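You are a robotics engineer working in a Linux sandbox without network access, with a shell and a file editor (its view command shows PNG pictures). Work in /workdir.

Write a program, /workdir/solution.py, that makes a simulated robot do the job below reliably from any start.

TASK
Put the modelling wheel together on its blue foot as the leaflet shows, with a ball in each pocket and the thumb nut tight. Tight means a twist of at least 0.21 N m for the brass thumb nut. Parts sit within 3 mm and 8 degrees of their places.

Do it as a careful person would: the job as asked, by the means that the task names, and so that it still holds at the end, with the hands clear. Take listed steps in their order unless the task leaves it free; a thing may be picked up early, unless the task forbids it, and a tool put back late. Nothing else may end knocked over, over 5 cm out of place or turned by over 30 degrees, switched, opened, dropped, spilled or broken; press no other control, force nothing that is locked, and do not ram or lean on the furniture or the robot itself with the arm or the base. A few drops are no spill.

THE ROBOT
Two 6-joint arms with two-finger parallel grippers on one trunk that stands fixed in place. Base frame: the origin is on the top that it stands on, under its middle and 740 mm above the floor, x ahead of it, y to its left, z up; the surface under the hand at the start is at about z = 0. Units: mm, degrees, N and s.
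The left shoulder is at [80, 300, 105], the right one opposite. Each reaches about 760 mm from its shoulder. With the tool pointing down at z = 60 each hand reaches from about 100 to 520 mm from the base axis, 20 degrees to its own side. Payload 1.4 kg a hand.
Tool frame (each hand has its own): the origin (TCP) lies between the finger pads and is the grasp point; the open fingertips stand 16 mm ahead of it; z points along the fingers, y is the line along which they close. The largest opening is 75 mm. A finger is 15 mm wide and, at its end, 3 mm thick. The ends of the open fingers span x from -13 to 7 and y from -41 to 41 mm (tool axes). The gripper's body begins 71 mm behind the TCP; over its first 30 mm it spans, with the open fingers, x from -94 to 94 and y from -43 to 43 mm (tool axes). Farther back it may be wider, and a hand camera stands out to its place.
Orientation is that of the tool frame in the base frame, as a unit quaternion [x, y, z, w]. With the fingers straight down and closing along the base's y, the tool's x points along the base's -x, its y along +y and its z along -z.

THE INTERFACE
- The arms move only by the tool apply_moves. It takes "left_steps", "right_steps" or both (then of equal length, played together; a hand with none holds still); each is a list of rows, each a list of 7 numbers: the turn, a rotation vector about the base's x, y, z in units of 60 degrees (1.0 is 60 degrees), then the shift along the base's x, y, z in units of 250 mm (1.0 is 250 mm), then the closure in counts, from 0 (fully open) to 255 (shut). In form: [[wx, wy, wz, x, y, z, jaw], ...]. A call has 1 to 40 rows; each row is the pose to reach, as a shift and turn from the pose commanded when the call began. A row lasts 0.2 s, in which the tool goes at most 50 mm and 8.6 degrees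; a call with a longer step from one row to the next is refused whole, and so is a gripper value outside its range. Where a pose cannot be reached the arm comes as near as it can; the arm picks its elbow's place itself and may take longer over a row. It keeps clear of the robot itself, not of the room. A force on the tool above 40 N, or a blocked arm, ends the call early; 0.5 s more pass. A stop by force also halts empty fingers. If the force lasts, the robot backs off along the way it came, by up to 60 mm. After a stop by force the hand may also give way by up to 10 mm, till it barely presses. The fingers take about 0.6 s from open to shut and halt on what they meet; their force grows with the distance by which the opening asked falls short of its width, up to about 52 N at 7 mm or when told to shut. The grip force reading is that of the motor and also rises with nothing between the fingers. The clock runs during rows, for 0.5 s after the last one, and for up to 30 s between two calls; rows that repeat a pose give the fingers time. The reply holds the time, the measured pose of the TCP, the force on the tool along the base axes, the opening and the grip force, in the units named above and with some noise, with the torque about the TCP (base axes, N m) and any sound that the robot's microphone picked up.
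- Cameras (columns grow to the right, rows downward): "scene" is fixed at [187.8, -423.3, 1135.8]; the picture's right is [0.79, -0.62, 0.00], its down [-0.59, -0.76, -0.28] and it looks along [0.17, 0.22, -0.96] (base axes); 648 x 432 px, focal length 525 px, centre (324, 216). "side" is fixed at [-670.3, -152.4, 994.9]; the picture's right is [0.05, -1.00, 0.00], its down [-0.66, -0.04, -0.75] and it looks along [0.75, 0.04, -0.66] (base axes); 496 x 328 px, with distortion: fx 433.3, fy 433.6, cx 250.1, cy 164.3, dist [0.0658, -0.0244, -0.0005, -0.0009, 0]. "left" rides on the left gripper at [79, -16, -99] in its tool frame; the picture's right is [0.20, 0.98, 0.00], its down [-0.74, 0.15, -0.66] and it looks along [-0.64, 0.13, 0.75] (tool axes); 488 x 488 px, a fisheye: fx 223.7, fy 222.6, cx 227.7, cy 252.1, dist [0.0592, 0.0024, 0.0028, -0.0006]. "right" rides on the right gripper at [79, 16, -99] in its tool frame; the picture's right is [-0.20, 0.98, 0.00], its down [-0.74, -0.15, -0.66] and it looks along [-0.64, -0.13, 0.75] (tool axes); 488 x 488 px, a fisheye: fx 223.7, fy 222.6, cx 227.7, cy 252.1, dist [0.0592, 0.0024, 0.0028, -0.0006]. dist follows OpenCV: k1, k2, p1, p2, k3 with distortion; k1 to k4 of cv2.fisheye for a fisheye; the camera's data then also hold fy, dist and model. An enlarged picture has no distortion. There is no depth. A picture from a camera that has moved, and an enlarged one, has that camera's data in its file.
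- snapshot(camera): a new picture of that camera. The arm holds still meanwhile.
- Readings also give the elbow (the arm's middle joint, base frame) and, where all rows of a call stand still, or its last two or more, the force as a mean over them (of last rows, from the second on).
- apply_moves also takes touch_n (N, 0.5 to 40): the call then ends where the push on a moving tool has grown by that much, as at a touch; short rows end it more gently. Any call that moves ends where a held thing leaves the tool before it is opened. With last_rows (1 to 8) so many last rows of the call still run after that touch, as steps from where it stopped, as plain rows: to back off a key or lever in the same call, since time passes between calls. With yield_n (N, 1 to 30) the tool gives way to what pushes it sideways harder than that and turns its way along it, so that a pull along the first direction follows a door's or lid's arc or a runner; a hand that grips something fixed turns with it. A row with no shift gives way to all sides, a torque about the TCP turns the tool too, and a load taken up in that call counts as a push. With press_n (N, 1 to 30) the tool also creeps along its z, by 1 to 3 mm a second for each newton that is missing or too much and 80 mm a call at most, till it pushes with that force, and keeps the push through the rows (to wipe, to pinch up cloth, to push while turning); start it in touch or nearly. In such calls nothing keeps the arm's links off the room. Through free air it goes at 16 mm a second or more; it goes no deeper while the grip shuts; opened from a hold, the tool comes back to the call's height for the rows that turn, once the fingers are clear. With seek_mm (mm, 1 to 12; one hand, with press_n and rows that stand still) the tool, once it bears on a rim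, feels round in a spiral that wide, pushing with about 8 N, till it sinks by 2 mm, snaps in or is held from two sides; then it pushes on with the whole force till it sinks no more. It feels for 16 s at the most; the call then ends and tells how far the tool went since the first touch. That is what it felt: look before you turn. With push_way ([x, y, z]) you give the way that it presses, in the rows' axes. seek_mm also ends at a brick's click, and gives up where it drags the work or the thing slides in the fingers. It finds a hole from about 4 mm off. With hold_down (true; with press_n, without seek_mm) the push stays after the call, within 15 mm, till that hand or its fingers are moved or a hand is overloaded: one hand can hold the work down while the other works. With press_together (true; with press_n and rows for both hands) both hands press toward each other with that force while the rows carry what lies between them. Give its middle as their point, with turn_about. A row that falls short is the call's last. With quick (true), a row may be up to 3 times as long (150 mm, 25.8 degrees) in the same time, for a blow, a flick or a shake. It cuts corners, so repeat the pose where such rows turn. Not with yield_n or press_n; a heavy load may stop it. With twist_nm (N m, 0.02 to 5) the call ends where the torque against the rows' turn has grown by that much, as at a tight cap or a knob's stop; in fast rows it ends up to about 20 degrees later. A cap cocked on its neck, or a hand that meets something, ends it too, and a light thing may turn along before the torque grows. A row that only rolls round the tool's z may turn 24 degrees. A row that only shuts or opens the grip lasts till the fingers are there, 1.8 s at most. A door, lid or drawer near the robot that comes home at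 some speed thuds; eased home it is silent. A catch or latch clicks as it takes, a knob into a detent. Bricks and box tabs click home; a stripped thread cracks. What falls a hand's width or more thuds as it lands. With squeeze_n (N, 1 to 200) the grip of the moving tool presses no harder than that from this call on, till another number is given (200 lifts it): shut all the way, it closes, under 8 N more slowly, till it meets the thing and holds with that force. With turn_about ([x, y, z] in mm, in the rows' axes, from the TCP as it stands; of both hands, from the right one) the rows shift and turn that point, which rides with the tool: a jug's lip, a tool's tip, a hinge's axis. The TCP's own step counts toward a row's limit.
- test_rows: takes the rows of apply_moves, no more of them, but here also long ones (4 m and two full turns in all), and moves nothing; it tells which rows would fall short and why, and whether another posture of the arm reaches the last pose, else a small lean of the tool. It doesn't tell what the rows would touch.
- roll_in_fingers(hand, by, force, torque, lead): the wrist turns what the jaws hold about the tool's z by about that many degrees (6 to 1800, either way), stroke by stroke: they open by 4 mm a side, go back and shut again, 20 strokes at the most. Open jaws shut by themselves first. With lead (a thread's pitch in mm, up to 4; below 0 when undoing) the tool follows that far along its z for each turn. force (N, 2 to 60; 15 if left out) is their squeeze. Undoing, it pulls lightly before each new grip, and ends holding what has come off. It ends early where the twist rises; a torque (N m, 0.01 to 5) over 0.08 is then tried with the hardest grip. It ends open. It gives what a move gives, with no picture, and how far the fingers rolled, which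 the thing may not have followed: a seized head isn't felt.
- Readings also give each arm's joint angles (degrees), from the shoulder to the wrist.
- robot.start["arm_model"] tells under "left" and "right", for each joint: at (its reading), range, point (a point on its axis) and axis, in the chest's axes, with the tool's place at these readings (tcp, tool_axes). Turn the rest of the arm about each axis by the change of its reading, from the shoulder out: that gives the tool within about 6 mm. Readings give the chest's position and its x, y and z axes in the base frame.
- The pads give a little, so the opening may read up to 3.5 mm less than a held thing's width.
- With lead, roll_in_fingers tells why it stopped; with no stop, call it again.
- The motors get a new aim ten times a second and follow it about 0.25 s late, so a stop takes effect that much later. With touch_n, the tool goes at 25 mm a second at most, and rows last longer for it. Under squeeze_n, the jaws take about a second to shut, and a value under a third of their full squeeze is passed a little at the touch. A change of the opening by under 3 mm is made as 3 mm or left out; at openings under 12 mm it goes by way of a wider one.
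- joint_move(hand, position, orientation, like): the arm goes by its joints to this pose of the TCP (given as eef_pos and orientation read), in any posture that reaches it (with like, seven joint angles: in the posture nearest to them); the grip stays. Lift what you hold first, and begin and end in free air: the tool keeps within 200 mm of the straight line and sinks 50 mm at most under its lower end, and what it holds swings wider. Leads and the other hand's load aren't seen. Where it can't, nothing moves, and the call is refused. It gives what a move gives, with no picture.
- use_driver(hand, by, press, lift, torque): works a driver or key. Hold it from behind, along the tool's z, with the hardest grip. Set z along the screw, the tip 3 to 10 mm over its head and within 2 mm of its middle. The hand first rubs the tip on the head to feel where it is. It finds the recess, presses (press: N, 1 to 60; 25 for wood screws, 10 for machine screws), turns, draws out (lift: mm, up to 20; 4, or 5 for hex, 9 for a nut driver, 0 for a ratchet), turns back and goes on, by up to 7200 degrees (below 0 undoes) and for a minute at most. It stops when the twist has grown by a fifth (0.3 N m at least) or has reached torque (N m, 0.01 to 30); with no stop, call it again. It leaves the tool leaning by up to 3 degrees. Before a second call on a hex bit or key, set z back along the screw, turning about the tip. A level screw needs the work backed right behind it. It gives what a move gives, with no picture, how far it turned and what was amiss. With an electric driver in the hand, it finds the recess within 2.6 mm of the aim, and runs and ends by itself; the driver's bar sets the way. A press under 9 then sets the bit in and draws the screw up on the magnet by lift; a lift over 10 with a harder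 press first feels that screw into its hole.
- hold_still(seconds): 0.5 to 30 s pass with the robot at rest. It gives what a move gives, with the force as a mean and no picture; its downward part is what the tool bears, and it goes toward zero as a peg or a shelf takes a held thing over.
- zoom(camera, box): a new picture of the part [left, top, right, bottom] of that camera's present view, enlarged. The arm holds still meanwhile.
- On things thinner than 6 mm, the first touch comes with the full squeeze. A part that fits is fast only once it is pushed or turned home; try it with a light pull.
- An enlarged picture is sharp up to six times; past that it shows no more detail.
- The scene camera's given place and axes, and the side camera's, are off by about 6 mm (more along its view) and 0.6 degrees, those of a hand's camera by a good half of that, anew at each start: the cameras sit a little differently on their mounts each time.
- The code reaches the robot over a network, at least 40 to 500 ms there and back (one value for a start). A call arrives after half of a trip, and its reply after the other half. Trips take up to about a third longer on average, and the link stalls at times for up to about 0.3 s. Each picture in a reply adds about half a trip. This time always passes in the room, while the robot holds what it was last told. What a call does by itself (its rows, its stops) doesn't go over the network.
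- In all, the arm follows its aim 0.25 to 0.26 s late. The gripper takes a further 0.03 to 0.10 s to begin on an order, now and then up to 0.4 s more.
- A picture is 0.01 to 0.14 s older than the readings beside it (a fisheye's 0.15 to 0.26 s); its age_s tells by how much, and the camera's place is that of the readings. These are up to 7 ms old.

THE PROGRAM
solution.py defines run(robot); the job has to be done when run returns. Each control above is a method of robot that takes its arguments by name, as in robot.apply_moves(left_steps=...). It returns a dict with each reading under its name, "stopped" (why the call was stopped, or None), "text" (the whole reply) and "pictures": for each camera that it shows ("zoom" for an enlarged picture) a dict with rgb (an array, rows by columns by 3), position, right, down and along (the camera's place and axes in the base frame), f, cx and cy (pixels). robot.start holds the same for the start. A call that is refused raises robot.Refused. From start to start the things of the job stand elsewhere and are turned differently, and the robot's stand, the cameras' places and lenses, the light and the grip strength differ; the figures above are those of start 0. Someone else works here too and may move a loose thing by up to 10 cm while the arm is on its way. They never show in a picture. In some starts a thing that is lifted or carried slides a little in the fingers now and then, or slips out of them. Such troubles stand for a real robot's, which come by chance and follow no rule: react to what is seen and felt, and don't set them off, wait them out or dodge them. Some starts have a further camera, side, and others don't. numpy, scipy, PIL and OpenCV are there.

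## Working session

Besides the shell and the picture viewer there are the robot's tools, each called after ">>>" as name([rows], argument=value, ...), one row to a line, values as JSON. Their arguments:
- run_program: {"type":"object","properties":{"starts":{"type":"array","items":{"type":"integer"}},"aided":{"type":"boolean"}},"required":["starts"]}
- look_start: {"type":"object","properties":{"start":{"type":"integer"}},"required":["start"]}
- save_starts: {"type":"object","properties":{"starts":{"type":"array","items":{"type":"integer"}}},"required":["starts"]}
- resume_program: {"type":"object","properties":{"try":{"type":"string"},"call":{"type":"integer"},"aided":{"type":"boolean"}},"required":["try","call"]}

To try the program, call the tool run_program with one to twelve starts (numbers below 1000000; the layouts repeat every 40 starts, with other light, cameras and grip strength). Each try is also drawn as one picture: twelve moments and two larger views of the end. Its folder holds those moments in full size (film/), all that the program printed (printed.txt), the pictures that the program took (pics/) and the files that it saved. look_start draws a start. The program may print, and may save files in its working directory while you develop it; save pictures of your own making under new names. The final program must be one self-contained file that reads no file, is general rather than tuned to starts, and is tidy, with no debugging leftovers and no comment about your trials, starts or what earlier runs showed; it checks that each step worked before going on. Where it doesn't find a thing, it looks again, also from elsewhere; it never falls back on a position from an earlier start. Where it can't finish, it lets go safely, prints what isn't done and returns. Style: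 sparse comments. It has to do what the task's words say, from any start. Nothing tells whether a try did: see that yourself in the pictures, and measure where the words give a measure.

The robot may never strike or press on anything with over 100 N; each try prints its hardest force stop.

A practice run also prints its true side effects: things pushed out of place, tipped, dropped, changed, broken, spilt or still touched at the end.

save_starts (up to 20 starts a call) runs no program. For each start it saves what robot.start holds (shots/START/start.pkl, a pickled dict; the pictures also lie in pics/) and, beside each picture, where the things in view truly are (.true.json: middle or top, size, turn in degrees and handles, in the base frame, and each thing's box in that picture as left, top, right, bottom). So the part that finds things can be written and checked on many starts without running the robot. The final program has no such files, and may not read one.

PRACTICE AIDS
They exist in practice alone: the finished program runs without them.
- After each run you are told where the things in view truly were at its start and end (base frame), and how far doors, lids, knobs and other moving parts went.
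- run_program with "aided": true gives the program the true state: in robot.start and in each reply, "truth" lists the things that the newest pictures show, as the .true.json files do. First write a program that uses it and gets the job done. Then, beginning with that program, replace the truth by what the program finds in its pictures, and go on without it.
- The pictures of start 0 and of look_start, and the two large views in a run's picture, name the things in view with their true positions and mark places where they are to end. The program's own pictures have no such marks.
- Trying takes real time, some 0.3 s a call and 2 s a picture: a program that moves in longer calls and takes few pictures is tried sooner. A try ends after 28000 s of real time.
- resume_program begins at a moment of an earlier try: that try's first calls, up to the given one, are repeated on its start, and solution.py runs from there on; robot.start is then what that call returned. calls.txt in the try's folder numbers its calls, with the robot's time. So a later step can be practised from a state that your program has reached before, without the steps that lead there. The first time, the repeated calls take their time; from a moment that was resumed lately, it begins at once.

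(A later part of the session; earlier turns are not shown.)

```bash
cd /workdir && cat src/c_arm.py src/d_world.py
```

```text
# ---------------------------------------------------------------- cameras, arms and their calibration

class Link:
    """Calls to the robot, and its latest readings."""

    def __init__(self, robot):
        self.robot, self.last = robot, dict(robot.start)

    def call(self, name, **arguments):
        try:
            reply = getattr(self.robot, name)(**arguments)
        except self.robot.Refused as refusal:
            raise Trouble(f"{name} was refused: {refusal}") from None
        self.last.update(reply)
        return reply


def twists(T):
    """Columns: unit motions along and about a frame's axes, as shift at the origin and turn."""
    R = T[:3, :3]
    return np.block([[R, np.cross(T[:3, 3], R.T).T], [np.zeros((3, 3)), R]])


class Camera:
    """A fixed camera; x is its estimated offset from the given pose."""
    sigma = np.r_[6, 6, 10, np.radians([0.6, 0.6, 0.6])]
    mean = np.zeros(6)
    q = None

    def __init__(self, link, name):
        self.link, self.name, self.x = link, name, self.mean.copy()
        self.lens = link.robot.start["pictures"][name]

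    def eye(self, q=None):
        return camera_pose(self.lens) @ small(self.x)

    def motions(self, q):
        """How the camera moves with x, and how it moves by chance."""
        return twists(self.eye()), np.zeros((6, 1))

    def frame(self, points, q=None):
        """The points' pixels in the camera's plain picture, and which of them lie within it."""
        Y = apply(inv(self.eye(q)), points)
        uv = lens_pixels(self.lens, Y[:, :2] / np.maximum(Y[:, 2:], 1))
        ahead = Y[:, 2] > np.maximum(0.5 * np.hypot(Y[:, 0], Y[:, 1]), 10)
        return uv, ahead & np.all((uv > 0) & (uv < self.lens["rgb"].shape[1::-1]), axis=1)

    def would_show(self, points, covers, q=None):
        C = self.eye(q)
        blank = View(np.zeros((500, 500, 1), np.uint8), 120, (250, 250), C, [apply(inv(C), hull) for hull in covers])
        return blank.shows(points) & self.frame(points, q)[1]

    def view(self, points, covers=()):
        """An enlarged picture of the points; covers are the hulls of what stands in the way."""
        uv, inside = self.frame(points)
        uv = uv[inside]
        if len(uv) < 3 or np.ptp(uv, axis=0).min() < 12:
            raise Trouble(f"the {self.name} camera does not see the place")
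        box = [float(v) for v in (*uv.min(0), *uv.max(0))]
        pic = self.link.call("zoom", camera=self.name, box=box)["pictures"]["zoom"]
        C = self.eye()
        return View(pic["rgb"], pic["f"], (pic["cx"], pic["cy"]), C, [apply(inv(C), hull) for hull in covers])


LINK_WEIGHT = np.array([0, 1.2, 1.0, 0.47, 0.4, 0.7]) * 9.81e-3
LINK_MIDDLE = np.array([[0, 0, 0], [0, 0, 132], [122, 0, 54], [0, 0, -55], [0, 0, -5], [-10, 0, -70]], float)


def joint_axes(F):
    F = np.array(F[:6])
    return F[:, :3, 3], np.einsum("ijk,ik->ij", F[:, :3, :3], AXES)


def gravity(hand, q):
    F = frames(hand, q)
    origins, axes = joint_axes(F)
    middles = np.array([apply(T, c) for T, c in zip(F, LINK_MIDDLE)])
    moments = np.einsum("ij,ijk->ik", np.triu(np.tile(LINK_WEIGHT, (6, 1))), middles - origins[:, None])
    return axes[:, 1] * moments[:, 0] - axes[:, 0] * moments[:, 1]


def finger_points():
    points = []
    for z in (16, 12, 8, 3, -3, -10, -18, -27, -38, -50, -62):
        far, thick = -5.5 - 0.97 * (16 - z), np.interp(-z, [-16, 12, 62], [3, 8, 28])
        for x in np.linspace(far, 6.5, 1 + int((6.5 - far) / (4 + (16 - z) / 8))):
            points += [(x, 0, z), (x, thick, z)]
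    return np.array(points)


FINGER_POINTS = finger_points()


class Arm(Camera):
    """An arm and its camera. q is the joints as read; x tells how the true pose differs from that:
    shift and turn of the base, joint offsets, sag per N m, and shift and turn of the tool."""
    sigma = np.r_[12, 12, 6, np.radians([0.5, 0.7, 0.7, 0.5, 1, 1, 3.5, 1.5, 1.5, 0.001, 0.03, 0.07, 0.25, 1, 0.5]),
                  1.5, 1.5, 1.5, np.radians([0.6, 0.6, 1.5])]
    mean = np.radians(np.r_[0, 0, 0, 0, -0.7, np.zeros(8), 0.03, 0.12, 0.3, 1.8, np.zeros(7)])

    def __init__(self, link, name):
        super().__init__(link, name)
        self.mount, self.jaw, self.held, self.grip = camera_mount(name), 0, None, None

    def read(self, what):
        return np.array(self.link.last[f"{self.name}_{what}"], float)

    @property
    def q(self):
        return ik(self.name, read_pose(self.link.last, self.name))

    @property
    def opening(self):
        return float(self.read("opening"))

    @property
    def tool(self):
        return self.frames(self.q)[-1]

    def base(self):
        return pose(MOUNT[self.name]) @ small(self.x) @ pose(-MOUNT[self.name])

    def bend(self, q):
        return self.x[6:12] + self.x[12:18] * gravity(self.name, q)

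    def frames(self, q):
        F = self.base() @ np.array(frames(self.name, q + self.bend(q)))
        F[-1] = F[-1] @ small(self.x[18:])
        return F

    def joints(self, T):
        """The joint readings at which the tool truly has this pose; they may be out of range."""
        bent = ik(self.name, inv(self.base()) @ T @ inv(small(self.x[18:])))
        return bent - self.bend(bent - self.x[6:12])

    def eye(self, q=None):
        return self.frames(self.q if q is None else q)[-1] @ self.mount

    def motions(self, q):
        F = self.frames(q)
        origins, axes = joint_axes(F)
        J = np.hstack([np.cross(origins, axes), axes]).T
        by_x = np.hstack([twists(pose(MOUNT[self.name])), J, J * gravity(self.name, q), twists(F[-1])])
        return by_x, J * np.radians([0.12, 0.08, 0.08, 0.12, 0.2, 0.2])

    def capsules(self, F):
        shoulder, elbow, wrist = F[1:4, :3, 3]
        crook, motor = apply(F[2], [45, 0, 62]), apply(F[3], [62, 0, -74])
        lens = apply(F[-1] @ self.mount, [0, 0, -9])
        body, stalk, *palm = apply(F[-1], [[-44, 0, -112], [-10, 0, -125], [-72, -28, -80], [-72, 28, -80],
                                           [-12, -28, -80], [-12, 28, -80]])
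        return [(F[0, :3, 3], shoulder, 46), (shoulder, elbow, 36), (elbow, crook, 50), (crook, wrist, 38),
                (wrist, motor, 38), (wrist, body, 38), (*palm[:2], 22), (*palm[2:], 22), (stalk, lens, 9),
                (lens, lens, 17)]

    def hand_points(self, opening, load=None):
        """Points on the fingers, and on a load given as (shape, pose), in the tool's frame."""
        points = [(FINGER_POINTS + [0, opening / 2, 0]) * [1, side, 1] for side in (1, -1)]
        if load:
            shape, grip = load
            points += shape.hulls(grip) + [apply(grip, spread(shape.radius, 10))]
        return np.vstack(points)

    def load(self):
        return self.held and (self.held.shape, self.grip)

    def covers(self, T, with_load=True):
        hulls = [apply(T, hull) for hull in hand_hulls(self.opening)]
        return hulls + (self.held.shape.hulls(T @ self.grip, 1) if self.held and with_load else [])

    def play(self, poses, **options):
        """Send poses, as read, as rows relative to the first; tells why the call stopped, if it did."""
        for i in range(0, len(poses) - 1, 40):
            A = poses[i]
            rows = [np.r_[np.degrees(rotvec(T[:3, :3] @ A[:3, :3].T)) / 60, (T[:3, 3] - A[:3, 3]) / 250,
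                          self.jaw].tolist() for T in poses[i + 1:i + 41]]
            reply = self.link.call("apply_moves", **{self.name + "_steps": rows}, **options)
            if reply["stopped"]:
                return reply["stopped"]
        return None

    def follow(self, poses, rest=1, **options):
        """Move through true tool poses."""
        poses = [self.tool, *poses] + [poses[-1]] * rest
        return self.play([fk(self.name, self.joints(T)) for T in poses], **options)

    def line(self, goal, pace=12.0, **options):
        T = self.tool
        mm, degrees = apart(T, goal)
        n = 1 + int(max(mm / pace, degrees / 5))
        return self.follow([between(T, goal, (k + 1) / n) for k in range(n)], **options)

    def shift(self, d, pace=12.0, **options):
        return self.line(shifted(self.tool, d), pace, **options)

    def settle(self, goal, within=0.5, tries=3):
        for _ in range(tries):
            off = (goal[:3, 3] - self.tool[:3, 3]) * [1, 1, 0.7]
            if norm(off) < within and apart(self.tool, goal)[1] < 0.7:
                return
            stopped = self.line(goal, 6)
            if stopped:
                raise Trouble(f"the {self.name} arm stopped: {stopped}")

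    def set_jaw(self, width):
        self.jaw = int(np.clip(round((75 - width) / 0.294), 0, 255))

    def open(self, width):
        self.set_jaw(width)
        self.play([np.eye(4)] * 3)

    def shut(self, squeeze=200):
        self.jaw = 255
        self.play([np.eye(4)] * 4, squeeze_n=squeeze)

    def find_fingers(self):
        """Learn from the fingertips' outline where the camera truly sits on the hand."""
        self.open(46)
        w, sigma = self.opening / 2 + 22, [4, 4, 4, 0.4, 0.4, 0.4]
        view = self.view(apply(self.tool, [[14, -w, 26], [14, w, 26], [-6, 0, -30]]))
        view.C = nominal = camera_mount(self.name)
        shape = finger_shape(self.opening, nominal[1, 3])
        rough = search(view, shape, [pose(nominal[:3, 2] * d) for d in range(-12, 13, 4)],
                       spread(13, 0.8) @ nominal[:3, :3].T, sigma, 6)
        fits = [refine(view, shape, fit.T, sigma, pose(), 1.0, rising=True) for fit in rough]
        fit = max(fits, key=lambda f: f.quality, default=None)
        if fit and fit.quality > 0.7:
            self.mount = inv(fit.T) @ nominal
            return True
        return False


class Mark:
    """A place where a thing was seen at rest."""
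    mean = np.zeros(6)

    def __init__(self, T, sigma):
        self.guess, self.sigma, self.x = T, np.r_[sigma[:3], np.radians(sigma[3:])], np.zeros(6)

    @property
    def T(self):
        return pose(self.guess[:3, 3] + self.x[:3], rot(self.x[3:]) @ self.guess[:3, :3])


class Sighting:
    def __init__(self, camera, view, fit, radius, mark):
        self.camera, self.q, self.mark = camera, camera.q, mark
        self.relative, self.info = inv(view.C) @ fit.T, fit.info
        depth = np.r_[(fit.p - view.eye) * 0.12 / radius, 0, 0, 0]
        self.noise = np.outer(depth, depth) + np.diag(np.square([0.2] * 3 + [0.15 / radius] * 2 + [0.05]))

    @property
    def T(self):
        return self.camera.eye(self.q) @ self.relative


def adjust(sightings):
    """Least squares over all sightings, for the errors of arms and cameras and the places of the marks."""
    blocks = list(dict.fromkeys(block for s in sightings for block in (s.camera, s.mark)))
    index = {b: np.arange(end - len(b.x), end) for b, end in zip(blocks, np.cumsum([len(b.x) for b in blocks]))}
    tie = np.concatenate([b.sigma for b in blocks]) ** -2.0
    terms = []
    for s in sightings:
        by_x, by_chance = (twists(pose(-s.T[:3, 3])) @ J for J in s.camera.motions(s.q))
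        W = s.info @ np.linalg.inv(np.eye(6) + (by_chance @ by_chance.T + s.noise) @ s.info)
        terms.append((s, np.hstack([by_x, -np.eye(6)]), W, np.r_[index[s.camera], index[s.mark]]))
    for _ in range(10):
        H, g = np.diag(tie), tie * np.concatenate([b.mean - b.x for b in blocks])
        for s, J, W, i in terms:
            seen, mark = s.T, s.mark.T
            r = np.r_[mark[:3, 3] - seen[:3, 3], rotvec(mark[:3, :3] @ seen[:3, :3].T)]
            JW = J.T @ W / (1 + r @ W @ r / 16)
            H[np.ix_(i, i)] += JW @ J
            g[i] += JW @ r
        step = np.linalg.solve(H, g)
        for b in blocks:
            b.x = b.x + step[index[b]]
        if step @ g < 0.3:
            break


# ---------------------------------------------------------------- finding things by colour and shape

class Paint:
    """A thing's colour as ranges of red/green, blue/green and green, where it shows and where it must end."""

    def __init__(self, ranges, inside, outside, spins=(0,), lighter=9.0):
        self.ranges, self.inside, self.outside = np.array(ranges), np.vstack(inside), outside
        self.spins, self.lighter = spins, lighter

    def matches(self, rgb):
        r, g, b = np.moveaxis(rgb + 4, -1, 0)
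        return np.all([(v > low) & (v < high) for v, (low, high) in zip((r / g, b / g, g), self.ranges)], 0)

    def goes_on(self, own, around):
        """The share of the surroundings that has this colour too and is not much lighter."""
        dark = around[..., 1] < self.lighter * np.median(own[..., 1], -1, keepdims=True)
        return np.mean(self.matches(around) & dark, -1)


BRASS = [(0.97, 2.6), (0, 0.52), (18, 300)]
PALE = [(0.85, 1.22), (0.74, 1.12), (95, 300)]
PAINTS = {
    "foot": Paint([(0.3, 0.9), (1.02, 2), (18, 230)], [ring(72, 12, 24)], ring(50, 22)),
    "cage": Paint(BRASS, [ring(27, 7), ring(56, 7)], ring(75, 7)),
    "plate": Paint(PALE, [ring(35, 8), ring(58, 8)], ring(84, 8)),
    "top": Paint([(1.08, 1.7), (0.34, 0.64), (75, 250)], [ring(55, 12), ring(80, 12)], ring(108, 12)),
    "nut": Paint(BRASS, [ring(6, 12), ring(11, 12)], ring(24, 6)),
    "collar": Paint([(0.7, 1.3), (0.78, 1.4), (0, 100)], [ring(4, 9), ring(10, 9)], ring(23, 4), lighter=1.3),
    "ball": Paint([(0.88, 1.32), (0.7, 1.15), (50, 300)], [ring(2, 12), ring(4, 12)], ring(18, 10), lighter=0),
    "board": Paint([(0.75, 1.25), (0.8, 1.35), (30, 150)], [ring(50, 14), ring(100, 14), np.multiply(BOARD, 0.88)],
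                   np.vstack([np.linspace(a, b, 5) for a, b, _ in outline(BOARD, 0)]) * 1.16, range(0, 90, 6)),
    "leaflet": Paint(PALE, [np.linspace([-190, y, z], [190, y, z], 9) for y, z in ((-88, 16), (-50, 88))],
                     np.vstack([np.linspace([-190, -118, 0], [190, -118, 0], 4), [[-235, -88, 16], [235, -88, 16]] * 2]),
                     range(-180, 1, 6)),
}
SMALL = ("ball", "collar", "nut")


def glints(view, p):
    """Where the picture has small white spots, much brighter than their surroundings."""
    size = 4 * int(np.clip(3.5 * view.density(p), 1, 30)) + 1
    if ("glints", size) not in view.cache:
        pale = view.img.min(2)
        around = cv2.morphologyEx(view.img[..., 1], cv2.MORPH_OPEN, np.ones((size, size), np.uint8))
        bright = pale > np.clip(1.3 * around + 35, 135, 0.5 * around + 140)
        view.cache["glints", size] = np.float32(bright & (pale > 0.72 * view.img.max(2)))
    return view.cache["glints", size]


def silhouette(view, shape, T):
    """Pixels inside a small thing's outline, and in a band round it."""
    middle = apply(T, UP * shape.height / 2)
    rim = middle + ring(10, 0, 24) @ swing(UP, view.eye - middle).T if shape.sphere else shape.hulls(T)[0]
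    centre, rays = view.px(middle), ring(1, 0, 32)[:, :2]
    sides = ConvexHull(view.px(rim) - centre).equations
    edge = rays / np.max(rays @ sides[:, :2].T / -sides[:, 2], axis=1, keepdims=True)
    bands = [np.vstack([centre + k * edge for k in ks]) for ks in (np.sqrt(np.linspace(0.02, 0.75, 12)), (1.25, 1.45))]
    return [uv[sample(view.free, uv) > 0.5] for uv in bands]


def belief(view, thing, fit):
    """How well a fit looks like the thing, from 0 to 1."""
    shape, paint = thing.shape, PAINTS[thing.kind]
    if thing.kind not in SMALL:
        hidden = shape.hides(paint.inside, apply(inv(fit.T), view.eye))
        colours = view.colours(apply(fit.T, paint.inside[~hidden]))
        return fit.quality * min(fit.seen / 0.12, 1) * (paint.matches(colours).sum() >= 0.3 * len(colours))
    inside, outside = silhouette(view, shape, fit.T)
    if len(inside) < 80 or len(outside) < 10:
        return 0.0
    own, around = sample(view.img, inside), sample(view.img, outside)
    if not shape.sphere:
        colour = min(paint.matches(own).mean() / 0.7, 1) * (1 - paint.goes_on(own, around))
        return (fit.quality + min(fit.sharpness / 0.6, 1)) / 2 * colour
    glint = sample(glints(view, fit.p), inside).mean()
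    plain = np.mean(np.abs(np.log((around[:, 1] + 8) / (np.median(around[:, 1]) + 8))) < 0.35)
    steel = min(paint.matches(own).mean() / 0.55, 1) * min(glint / 0.04, 1) * min(plain / 0.7, 1)
    return min(fit.quality + 0.3, 1) * steel


def tilted(shape, p, heading, tilt):
    """A disc resting on its rim at the height of p, with its top turned toward the heading."""
    R = turn("z", heading) @ turn("y", tilt)
    middle = p + UP * (shape.radius * np.sin(np.radians(tilt)) + shape.height / 2 * R[2, 2])
    return pose(middle - R[:, 2] * shape.height / 2, R)


def tilt_of(T):
    return angle(T[:3, 2], UP)


def upright(T, z):
    return pose([T[0, 3], T[1, 3], z], swing(T[:3, 2], UP) @ T[:3, :3])


def examine(view, thing, floors, span):
    """Belief in, and fit of, a thing near its rough pose: lying flat or, where that fits badly, tilted."""
    shape = thing.shape
    spins = {"cage": range(-30, 30, 6), "leaflet": range(-6, 7, 2),
             "board": [a + b for a in range(0, 360, 90) for b in range(-4, 5, 2)]}.get(thing.kind, [0])

    def best(poses, wobble):
        guesses = [T @ pose(R=turn("z", a)) for T in poses for a in spins]
        sigma = [span, span, 2 + wobble / 5, wobble, wobble, 8]
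        fits = search(view, shape, guesses, spread(span, shape.grain), sigma, 4 if wobble < 1 else 8)
        return max(((belief(view, thing, fit), fit) for fit in fits), key=lambda m: m[0] * m[1].seen ** 0.2,
                   default=(0.0, None))

    flat = best([upright(thing.T, z) for z in floors], 0.01 if shape.sphere else 0.7)
    if flat[0] > 0.85 or thing.kind not in ("cage", "plate", "collar", "nut"):
        return flat
    tilts = (25, 50, 70, 90) if thing.kind in SMALL else (13,)
    p = np.r_[thing.middle[:2], min(floors)]
    leaning = best([tilted(shape, p, a, t) for a in range(0, 360, 24) for t in tilts], 10)
    return leaning if leaning[0] > flat[0] + 0.06 else flat


def detect(view, kind, spots, most):
    """Things of a kind on or near the spots, as (belief, fit), best first."""
    shape, paint = SHAPES[kind], PAINTS[kind]
    spots = spots[view.shows(spots)] if kind in SMALL else spots
    if len(spots) == 0:
        return []

    def score(spin):
        inner, outer = (view.px(spots[:, None] + P @ turn("z", spin).T) for P in (paint.inside, paint.outside))
        own = sample(view.img, inner)
        hit = sample(glints(view, spots.mean(0)), inner) if shape.sphere else paint.matches(own)
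        same = np.maximum(paint.goes_on(own, sample(view.img, outer)), 0.6 - 0.6 * sample(view.free, outer).mean(1))
        return (hit * sample(view.free, inner)).mean(1) - same

    scores = np.array([score(spin) for spin in paint.spins])
    found = []
    for _ in range(most):
        a, i = np.unravel_index(scores.argmax(), scores.shape)
        if scores[a, i] < 0.15:
            break
        scores[:, np.linalg.norm(spots - spots[i], axis=1) < min(shape.radius + 6, 80)] = 0
        guess = Thing(kind, pose(spots[i], turn("z", paint.spins[a])))
        found.append(examine(view, guess, [spots[i, 2]], 7 + shape.radius / 6))
    whole = 0.8 if kind in SMALL else 0.3
    return sorted((m for m in found if m[0] > 0.45 and m[1].seen > whole), key=lambda m: -m[0])


# ---------------------------------------------------------------- what stands on the table

class Thing:
    def __init__(self, kind, T):
        self.kind, self.shape, self.T, self.mark = kind, SHAPES[kind], T, None

    @property
    def p(self):
        return self.T[:3, 3]

    @property
    def middle(self):
        return apply(self.T, UP * self.shape.height / 2)

    def room(self, P, r=0.0, steep=1.0):
        return self.shape.room(apply(inv(self.T), P), r, steep)


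POST = [(np.zeros(3), 35 * UP, 58), (35 * UP, 85 * UP, 46), (70 * UP, np.array([-240.0, 0, 780]), 28)]


def capsule_room(P, r, capsules):
    gaps = []
    for a, b, radius in capsules:
        t = np.clip((P - a) @ (b - a) / ((b - a) @ (b - a) + 1e-9), 0, 1)
        gaps.append(np.linalg.norm(P - a - t[..., None] * (b - a), axis=-1) - radius - r)
    return np.min(gaps, 0)


def beads(capsules):
    """Capsules as rows of balls: their middles and radii."""
    return np.vstack([np.linspace(a, b, 6) for a, b, _ in capsules]), np.repeat([c[2] for c in capsules], 6)


class World:
    """The things that have been found and are not in a hand."""

    def __init__(self):
        self.things, self.wall = [], None

    def all(self, kind):
        return [thing for thing in self.things if thing.kind == kind]

    def one(self, kind):
        return next(iter(self.all(kind)), None)

    def floor(self, P, kind):
        """Height of what a thing of this kind would lie on at the points."""
        P = np.asarray(P, float)
        z = np.zeros(P.shape[:-1])
        for thing in self.things:
            Q = apply(inv(thing.T), P)
            if thing.kind == "board" and kind not in ("foot", "board", "leaflet"):
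                z = np.maximum(z, 14 * np.all(np.abs(Q[..., :2]) - 3 < BOARD[2][:2], -1))
            for r, _, top, *_ in thing.shape.solids if kind in SMALL else ():
                z = np.maximum(z, (thing.p[2] + top) * (r > 50) * (np.linalg.norm(Q[..., :2], axis=-1) < r))
        return z

    def open_table(self, P):
        free = capsule_room(P, 0, POST[:1] + [(p, p, 42) for p in MOUNT.values()]) > 0
        for leaflet in self.all("leaflet"):
            free &= (leaflet.room(P + UP) > 0) & (apply(inv(leaflet.T), P)[:, 1] < 80)
        return free

    def spots(self, kind, centre, span):
        """Places round the centre where a thing of this kind could lie."""
        P = centre * np.array([1, 1, 0]) + spread(span, np.clip(SHAPES[kind].radius / 5, 2.5, 16))
        P[:, 2] = self.floor(P, kind)
        return P[self.open_table(P)]
```

```bash
cd /workdir && cat src/e_rig.py src/f_plan.py
```

```text
# ---------------------------------------------------------------- moving and looking

CLEAR = 16.0
BENCH = np.array([330.0, -40.0, 0.0])


def folded(arm, heading, reach=200, lean=8):
    """Joints of an arm that is drawn in, above everything on the table."""
    return ik(arm.name, pose(MOUNT[arm.name] + turn("z", heading) @ [reach, 0, 150 + lean], tool_axes(heading, lean)))


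def within_limits(q):
    return np.clip(q, LIMITS[:, 0] + 0.02, LIMITS[:, 1] - 0.02)


def capsule_hull(a, b, r):
    ball = np.vstack([ring(1.05, 0, 8), ring(0.75, 0.75, 8), ring(0.75, -0.75, 8)]) * (r + 8)
    return np.vstack([a + ball, b + ball])


def mileage(arm, qs, mm_per_degree):
    tools = [fk(arm.name, q) for q in qs]
    steps = [apart(A, B) for A, B in zip(tools, tools[1:])]
    return np.cumsum([0] + [max(mm, degrees * mm_per_degree, 1e-3) for mm, degrees in steps])


def along(qs, at, where):
    return np.column_stack([np.interp(where, at, joint) for joint in np.transpose(qs)])


class Rig:
    """Both arms and all cameras, moving and looking among the things of the world."""

    def __init__(self, robot):
        self.link, self.world, self.sightings = Link(robot), World(), []
        self.arms = [Arm(self.link, hand) for hand in HANDS]
        self.cameras = [Camera(self.link, name) for name in ("scene", "side") if name in robot.start["pictures"]]
        self.known_arms, self.mirages, self.random = [], [], np.random.default_rng(0)

    def other(self, arm):
        return self.arms[arm is self.arms[0]]

    def room(self, arm, qs, opening, load=None, steep=1.0):
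        """Room left in each posture (rows) to each obstacle (columns)."""
        hand, other, P, own = arm.hand_points(opening, load), self.other(arm), [], []
        for q in qs:
            F = arm.frames(q)
            capsules = arm.capsules(F)
            middles, radii = beads(capsules[2:])
            P.append(np.vstack([middles, apply(F[-1], hand)]))
            r = np.r_[radii, np.zeros(len(hand))]
            own.append(capsule_room(P[-1][18:], r[18:], capsules[:2]).min() - 5)
        P = np.array(P)
        gaps = [steep * (P[..., 2] - r), capsule_room(P, r, POST) - 3,
                capsule_room(P[:, ::3], r[::3], other.capsules(other.frames(other.q))) - 15]
        gaps += [thing.room(P, r, steep) - 5 * (thing.kind == "leaflet") for thing in self.world.things]
        if self.world.wall:
            gaps.append(self.world.wall[1] - P @ self.world.wall[0] - r)
        return np.column_stack([own] + [gap.min(1) for gap in gaps])

    def detours(self, arm, start, goal):
        ends = [arm.frames(q)[-1] for q in (start, goal)]

        def raised(T, z):
            return within_limits(arm.joints(shifted(T, UP * max(z - T[2, 3], 0))))

        yield []
        top = max(T[2, 3] for T in ends)
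        for z in (top, top + 25, top + 55, 175):
            yield [raised(T, z) for T in ends]
        high = [raised(T, 150) for T in ends]
        drawn = [np.r_[q[0], folded(arm, 0)[1:5], q[5]] for q in (start, goal)]
        for vias in (drawn[:1], drawn[1:], drawn):
            yield vias
            yield [high[0], *vias, high[1]]
        for _ in range(40):
            first, second = (within_limits(q + self.random.normal(0, [0.2, 0.25, 0.2, 0.2, 0.1, 0.5])) for q in high)
            yield [first, second]
            yield [first, *drawn, second]

    def route(self, arm, goal):
        """Joint postures from here to the goal that keep clear, or near the ends no less clear than these."""
        start, opening = arm.q, max(arm.opening, 75 - 0.294 * arm.jaw)
        first, last = self.room(arm, [start, goal], opening, arm.load()) - 2
        least, best = 8.0, None
        for vias in self.detours(arm, start, goal):
            corners = [start, *vias, goal]
            at = mileage(arm, corners, 2)
            s = np.linspace(0, at[-1], 3 + int(at[-1] / 12))
            path = along(corners, at, s)
            needed = np.minimum(CLEAR, np.minimum(first + 0.12 * s[:, None], last + 0.12 * s[::-1, None]))
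            lack = np.max(needed - self.room(arm, path, opening, arm.load()))
            if lack <= 0:
                return path
            if lack < least:
                least, best = lack, path
        if best is None:
            raise Trouble(f"no free way for the {arm.name} arm")
        return best

    def go(self, arm, goal):
        path = self.route(arm, goal)
        pace = 26 if arm.held else 36
        at = mileage(arm, path, pace / 7)
        n = int(at[-1] / pace) + 4
        speed = np.minimum(np.minimum(np.arange(1, n + 1), np.arange(n, 0, -1)), 3)
        qs = along(path, at, np.r_[0, np.cumsum(speed), speed.sum()] * at[-1] / speed.sum())
        stopped = arm.play([fk(arm.name, q) for q in qs])
        if stopped or apart(fk(arm.name, arm.q), fk(arm.name, goal))[0] > 15:
            raise Trouble(f"the {arm.name} arm did not arrive: {stopped}")

    def covers(self, camera, but=None, q=None):
        """Hulls of what can hide things from a camera."""
        capsules, hulls = list(POST), []
        for arm in self.arms:
            if arm is camera:
                hulls += arm.covers(arm.frames(arm.q if q is None else q)[-1], arm.held is not but)
            else:
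                hulls += arm.covers(arm.tool)
                capsules += arm.capsules(arm.frames(arm.q))
        if camera in self.cameras:
            hulls += [capsule_hull(*capsule) for capsule in capsules]
        return hulls

    def park(self, arm, avoid=()):
        """Draw an arm in and turn it away from the bench, to where it hides least from the scene camera."""
        eye, bench = self.cameras[0].eye()[:3, 3], BENCH + spread(340, 40)
        rays = bench + np.linspace(0, 0.6, 16)[:, None, None] * (eye - bench)

        def cost(heading):
            q = folded(arm, heading)
            hidden = np.mean(capsule_room(rays, 10, arm.capsules(arm.frames(q))).min(0) < 0)
            tight = max(CLEAR - self.room(arm, [q], 75).min(), 0)
            return hidden + tight - min(abs(heading - bearing(arm.name, BENCH)), 110) / 600

        free = [h for h in range(-120, 121, 20) if all(abs(h - used) > 30 for used in avoid)]
        q = folded(arm, min(free, key=cost))
        if np.abs(q - arm.q).max() > 0.1:
            self.go(arm, q)

    def note(self, camera, view, thing, fit, floors):
        """Take a fit into the calibration; gives the thing's pose as this picture has it."""
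        floor = min(floors, key=lambda z: abs(z - fit.p[2]))
        flat = tilt_of(fit.T) < 4 and abs(fit.p[2] - floor) < 5 or thing.kind in ("foot", "board", "leaflet")
        depth = 1.5 if thing.shape.sphere else 0.3
        fresh = Mark(upright(fit.T, floor), [99, 99, depth, 0.15, 0.15, 30]) if flat else Mark(fit.T, [99] * 6)
        sighting = Sighting(camera, view, fit, thing.shape.radius, thing.mark if flat and thing.mark else fresh)
        self.sightings.append(sighting)
        adjust(self.sightings)
        if apart(sighting.T, sighting.mark.T)[0] > (8 if camera in self.cameras else 4):
            sighting.mark = fresh
            adjust(self.sightings)
        thing.mark = sighting.mark
        for known in [thing, *self.world.things]:
            known.T = known.mark.T if known.mark else known.T
        view.C = camera.eye()
        if not flat:
            thing.mark = None
            return sighting.T
        wobble = 0.01 if thing.shape.sphere else 0.25
        return refine(view, thing.shape, sighting.T, [9, 9, depth + 0.5, wobble, wobble, 8],
                      upright(sighting.T, floor), 1.0).T

    def look(self, camera, thing, span=12):
        """Measure a thing anew; None if it is not where it was."""
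        view = camera.view(np.vstack(thing.shape.hulls(thing.T, span + 10)), self.covers(camera))
        floors = np.unique(self.world.floor(thing.middle + spread(20, 10), thing.kind).round())
        sure, fit = examine(view, thing, floors, span)
        return self.note(camera, view, thing, fit, floors) if sure > 0.6 else None

    def sees(self, arm, q, thing):
        """The share of a thing's edges that the hand's camera would see in this posture."""
        edges = apply(thing.T, thing.shape.edges(apply(inv(thing.T), arm.eye(q)[:3, 3]))[0])
        return arm.would_show(edges, self.covers(arm, q=q), q).mean()

    def get_to_know(self, arm):
        """Calibrate an arm by looking at the wheel's foot from postures that differ widely."""
        if arm in self.known_arms:
            return
        foot, postures = self.world.one("foot"), []
        toward = bearing(arm.name, foot.p)
        for _ in range(300):
            heading, reach, z, spin, pitch = self.random.uniform([-40, 190, 135, -90, -5], [40, 400, 190, 90, 35])
            p = MOUNT[arm.name] + turn("z", toward + heading) @ [reach, 0, z]
            q = ik(arm.name, pose(p, tool_axes(toward + heading + spin, pitch)))
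            if (slack(q).min() > 3 and arm.frame(foot.p + ring(115), q)[1].all() and self.sees(arm, q, foot) > 0.85
                    and self.room(arm, [q], 75).min() > 28):
                postures.append(q)
        arm.set_jaw(46)
        visited, fingers, seen = [], False, 0
        while postures and seen < 5 and len(visited) < 12:
            postures.sort(key=lambda q: min((norm((q - v) * [2, 2, 2, 2, 2, 1]) for v in visited),
                                            default=-norm(q[4:])))
            visited.append(postures.pop())
            self.go(arm, visited[-1])
            fingers = fingers or arm.find_fingers()
            view = arm.view(np.vstack(foot.shape.hulls(foot.T, 25 if seen else 55)), self.covers(arm))
            doubt = 1.5 if seen else 3.5
            guesses = [pose(foot.p + UP * z, rot(w)) for z in (-3 * doubt, 0, 3 * doubt)
                       for w in np.radians(spread(2 * doubt, doubt))]
            fits = search(view, foot.shape, guesses, spread(18 * doubt, 2.5), [60, 60, 20, 5, 5, 5], 6)
            if fits and belief(view, foot, fits[0]) > 0.7:
                self.note(arm, view, foot, fits[0], [0])
                seen += 1
        if seen < 3 or not fingers:
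            raise Trouble(f"the {arm.name} arm could not be calibrated")
        self.known_arms.append(arm)

    def sweep(self, camera, wanted, centre, span):
        """Search a region with one camera; wanted tells how many things of each kind should be known."""
        world = self.world
        for group, width in (([k for k in wanted if k not in SMALL], 900), ([k for k in wanted if k in SMALL], 185)):
            kinds = [kind for kind in group if len(world.all(kind)) < wanted[kind]]
            todo = centre * np.array([1, 1, 0]) + spread(span, 30)
            todo = todo[camera.would_show(todo, self.covers(camera)) & world.open_table(todo)]
            found = []
            while kinds and len(todo) > 2:
                first = todo[np.linalg.norm(todo - centre, axis=1).argmin()]
                aim = todo[np.linalg.norm(todo - first, axis=1) < width].mean(0)
                others = [hull for thing in world.things if thing.kind != "board" and width < 900
                          for hull in thing.shape.hulls(thing.T, 3) if camera.frame(hull)[1].any()]
                view = camera.view(aim + spread(width, width / 12), self.covers(camera) + others)
                done = view.shows(todo[:, None] + ring(30, 0, 4)).all(1)
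                todo = todo[~done & (np.linalg.norm(todo - aim, axis=1) > width - 35)]
                for kind in kinds:
                    for sure, fit in detect(view, kind, world.spots(kind, centre, span), 10 if kind == "ball" else 6):
                        refuted = sum(k == kind and norm(p - fit.p) < 20 for k, p in self.mirages)
                        found.append((sure - 0.12 * refuted, kind, view, fit))
            for sure, kind, view, fit in sorted(found, key=lambda m: -m[0]):
                thing = Thing(kind, fit.T)
                crowded = any(t.kind != "board" and t.room(thing.middle) < 5 for t in world.things)
                if sure > 0.69 and not crowded and len(world.all(kind)) < wanted[kind]:
                    self.note(camera, view, thing, fit, [float(world.floor(thing.middle, kind))])
                    world.things.append(thing)
        return all(len(world.all(kind)) >= count for kind, count in wanted.items())

    def find(self, wanted, centre, span):
        """Search until the wanted things are known: with the fixed cameras, then with the arms placed otherwise."""
        if self.sweep(self.cameras[0], wanted, centre, span):
            return True
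        for camera in self.cameras[1:]:
            for thing in self.world.things:
                if thing.kind not in SMALL and camera.would_show(thing.p + ring(60), self.covers(camera)).all():
                    self.look(camera, thing, 35)
            if self.sweep(camera, wanted, centre, span):
                return True
        for offset in (0, -50, 50):
            for arm in sorted(self.arms, key=lambda arm: norm(centre - MOUNT[arm.name])):
                q = folded(arm, np.clip(bearing(arm.name, centre) + offset, -130, 130), 230, 20)
                if self.room(arm, [q], 75).min() < CLEAR or not self.world.wall:
                    continue
                if self.world.one("foot"):
                    self.get_to_know(arm)
                arm.set_jaw(75)
                self.go(arm, q)
                if any(self.sweep(camera, wanted, centre, span) for camera in (self.cameras[0], arm)):
                    return True
                self.park(arm)
        return False

    def find_wall(self, starts):
        """The leaflet stands with its back to the wall, which lies beyond where the arms have been."""
        leaflet = self.world.one("leaflet")
        normal = leaflet.T[:3, 1]
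        bodies = [beads(arm.capsules(arm.frames(q))) for arm, q in zip(self.arms, starts)]
        self.world.wall = normal, max(leaflet.p @ normal + 100, *(np.max(P @ normal + r) + 5 for P, r in bodies))


# ---------------------------------------------------------------- choosing grasps

# width across the grip, and heights on the part that the fingertips stay above
GRIPS = {"cage": (32, [7]), "ball": (20, [0]), "plate": (40, [8.5]), "collar": (28, [0]), "nut": (30.6, [0.5]),
         "top": (26.6, [58, 72])}
PAD = np.array([1.0, 0.0, 11.0])
PITCHES = (0, 8, 16, 24, 32, 38, 44, 52, 60, 66, 72, 84, 96, 108, 120, 132)
SPINS = range(0, 360, 15)
HOVER = 50.0


def grasp(kind, floor, spin, pitch):
    """The tool's pose in a part's frame, with the pads across its diameter."""
    R = tool_axes(spin, pitch)
    height = 10 if kind == "ball" else floor + 2.2 + 5 * abs(R[2, 2]) + 5.8 * abs(R[2, 0])
    return pose(height * UP - R @ PAD, R)


def lean_of(T):
    return angle(T[:3, 2], -UP)


def strain(q):
    """How awkward a posture is."""
    spare = slack(q)
    return np.inf if spare.min() < 1 else 3 * np.sum(np.maximum(1 - spare / 14, 0) ** 2) + q[4] ** 2 + q[5] ** 2 / 6


def settings(shape, grip, p, tilts=(0,)):
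    """Tool poses, with their tilts, that rest a held part on p; it may be tilted about the line of the grip."""
    hinge = grip[1, :3]
    for tilt in tilts:
        a = np.radians(tilt)
        level = swing(hinge, hinge * [1, 1, 0]) if shape.sphere else np.eye(3)
        rise = shape.radius if shape.sphere else shape.radius * abs(np.sin(a)) + shape.height / 2 * np.cos(a)
        for spin in SPINS:
            R = turn("z", spin) @ level @ rot(hinge * a)
            yield pose(p + UP * rise - R[:, 2] * shape.height / 2, R) @ inv(grip), tilt


def carried(T, old, new):
    """T moved along with an axis that goes from the old pose to the new."""
    return pose(new[:3, 3], swing(old[:3, 2], new[:3, 2])) @ pose(-old[:3, 3]) @ T


class Choice:
    def __init__(self, cost=np.inf, arm=None, T=None, opening=None, style=None):
        self.cost, self.arm, self.T, self.opening, self.style = cost, arm, T, opening, style

    def __bool__(self):
        return bool(self.cost < np.inf)

    def __lt__(self, other):
        return self.cost < other.cost


class Planner(Rig):
    """Chooses how to take a part so that it can be put on the wheel, or else put down within better reach."""

    def __init__(self, robot):
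        super().__init__(robot)
        self.pockets, self.filled = POCKETS, [False] * 6

    @property
    def wheel(self):
        return self.world.one("foot")

    @property
    def main(self):
        return min(self.arms, key=lambda arm: norm(MOUNT[arm.name] - self.wheel.p))

    def cheapest(self, choices, rise, later=lambda choice: 0):
        """The best of some tool poses, each of which is approached from rise mm above."""
        ranked, best = [], Choice()
        for choice in choices:
            if lean_of(choice.T) < 76:
                qs = [choice.arm.joints(shifted(choice.T, h * UP)) for h in (0, rise)]
                choice.cost += max(strain(q) for q in qs) + ((lean_of(choice.T) - 6) / 30) ** 2
                ranked.append((choice, qs))
        for choice, qs in sorted(ranked, key=lambda pair: pair[0]):
            if not choice < best:
                break
            room = self.room(choice.arm, [*qs, 0.7 * qs[0] + 0.3 * qs[1]], choice.opening, steep=4).min(0)
            choice.cost += 8 * np.sum(np.maximum(1 - room / 8, 0) ** 2) if room.min() > 0.5 else np.inf
            if choice < best:
                choice.cost += later(choice)
                best = min(best, choice)
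        return best

    def onto_wheel(self, arm, kind, grip):
        shape, opening, seat = SHAPES[kind], GRIPS[kind][0] + 8, self.wheel.p + UP * SEAT[kind]
        if kind == "ball":
            away = unit(self.wheel.p - MOUNT[self.main.name]) / 44
            return min(self.cheapest([Choice(1 - self.pockets[i] @ away, arm, T, opening, i) for T, _ in
                                      settings(shape, grip, seat + self.pockets[i] + 5 * UP, range(-45, 46, 15))], 40)
                       for i in range(6) if not self.filled[i])
        if arm is not self.main:
            return Choice()
        return self.cheapest([Choice(0, arm, T, opening) for T, _ in settings(shape, grip, seat)],
                             SPINDLE_TOP + 10 - SEAT[kind])

    def free_spots(self, kind, near):
        """Bare places within easy reach of the main arm, the best first."""
        mount, radius = MOUNT[self.main.name], SHAPES[kind].radius
        P = mount + spread(430, 20)
        reach = np.linalg.norm(P - mount, axis=1)
        inward = (P - mount) @ self.world.wall[0] - radius
        room = np.min([capsule_room(P, 0, POST)] + [thing.room(P + UP * 4) for thing in self.world.things], 0) - radius
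        cost = (np.linalg.norm(P - near, axis=1) + 2 * np.abs(reach - 300) + 8 * np.maximum(45 - room, 0)
                + 0.5 * np.linalg.norm(P - self.wheel.p, axis=1))
        cost[(room < 15) | (inward < 40) | (reach < 170 + radius / 2) | ~self.world.open_table(P)] = np.inf
        spots = []
        while cost.min() < np.inf and len(spots) < 8:
            spots.append(P[cost.argmin()])
            cost[np.linalg.norm(P - spots[-1], axis=1) < 70] = np.inf
        return spots

    def onto_table(self, arm, kind, grip, near):
        tilts = {"ball": range(-45, 46, 15)}.get(kind, range(-54, 55, 18) if kind in SMALL else (0,))
        for p in self.free_spots(kind, near):
            choice = self.cheapest([Choice((kind != "ball") * (tilt / 24) ** 2, arm, T, GRIPS[kind][0] + 10, p)
                                    for T, tilt in settings(SHAPES[kind], grip, p, tilts)], 35)
            if choice:
                return choice
        return Choice()

    def plan(self, thing):
        kind, (width, floors), known = thing.kind, GRIPS[thing.kind], {}

        def later(choice):
            arm, (floor, pitch) = choice.arm, (0, 0) if kind == "ball" else choice.style
            if (arm, floor, pitch) not in known:
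                grip = inv(grasp(kind, floor, 0, pitch))
                cost = self.onto_wheel(arm, kind, grip).cost + (pitch / 30) ** 2
                known[arm, floor, pitch] = cost if cost < 5 else min(
                    cost, 4 + self.onto_table(arm, kind, grip, thing.p).cost)
            return known[arm, floor, pitch]

        choices = [Choice(2.5 * (arm is not self.main) + (floor - floors[0]) / 30, arm,
                          thing.T @ grasp(kind, floor, spin, pitch), width + spare, (floor, pitch))
                   for arm in self.arms if norm(MOUNT[arm.name] - thing.p) < 800 for floor in floors
                   for spin in SPINS for pitch in {*PITCHES, *np.negative(PITCHES)} for spare in (16, 9)]
        return self.cheapest(choices, HOVER, later)
```

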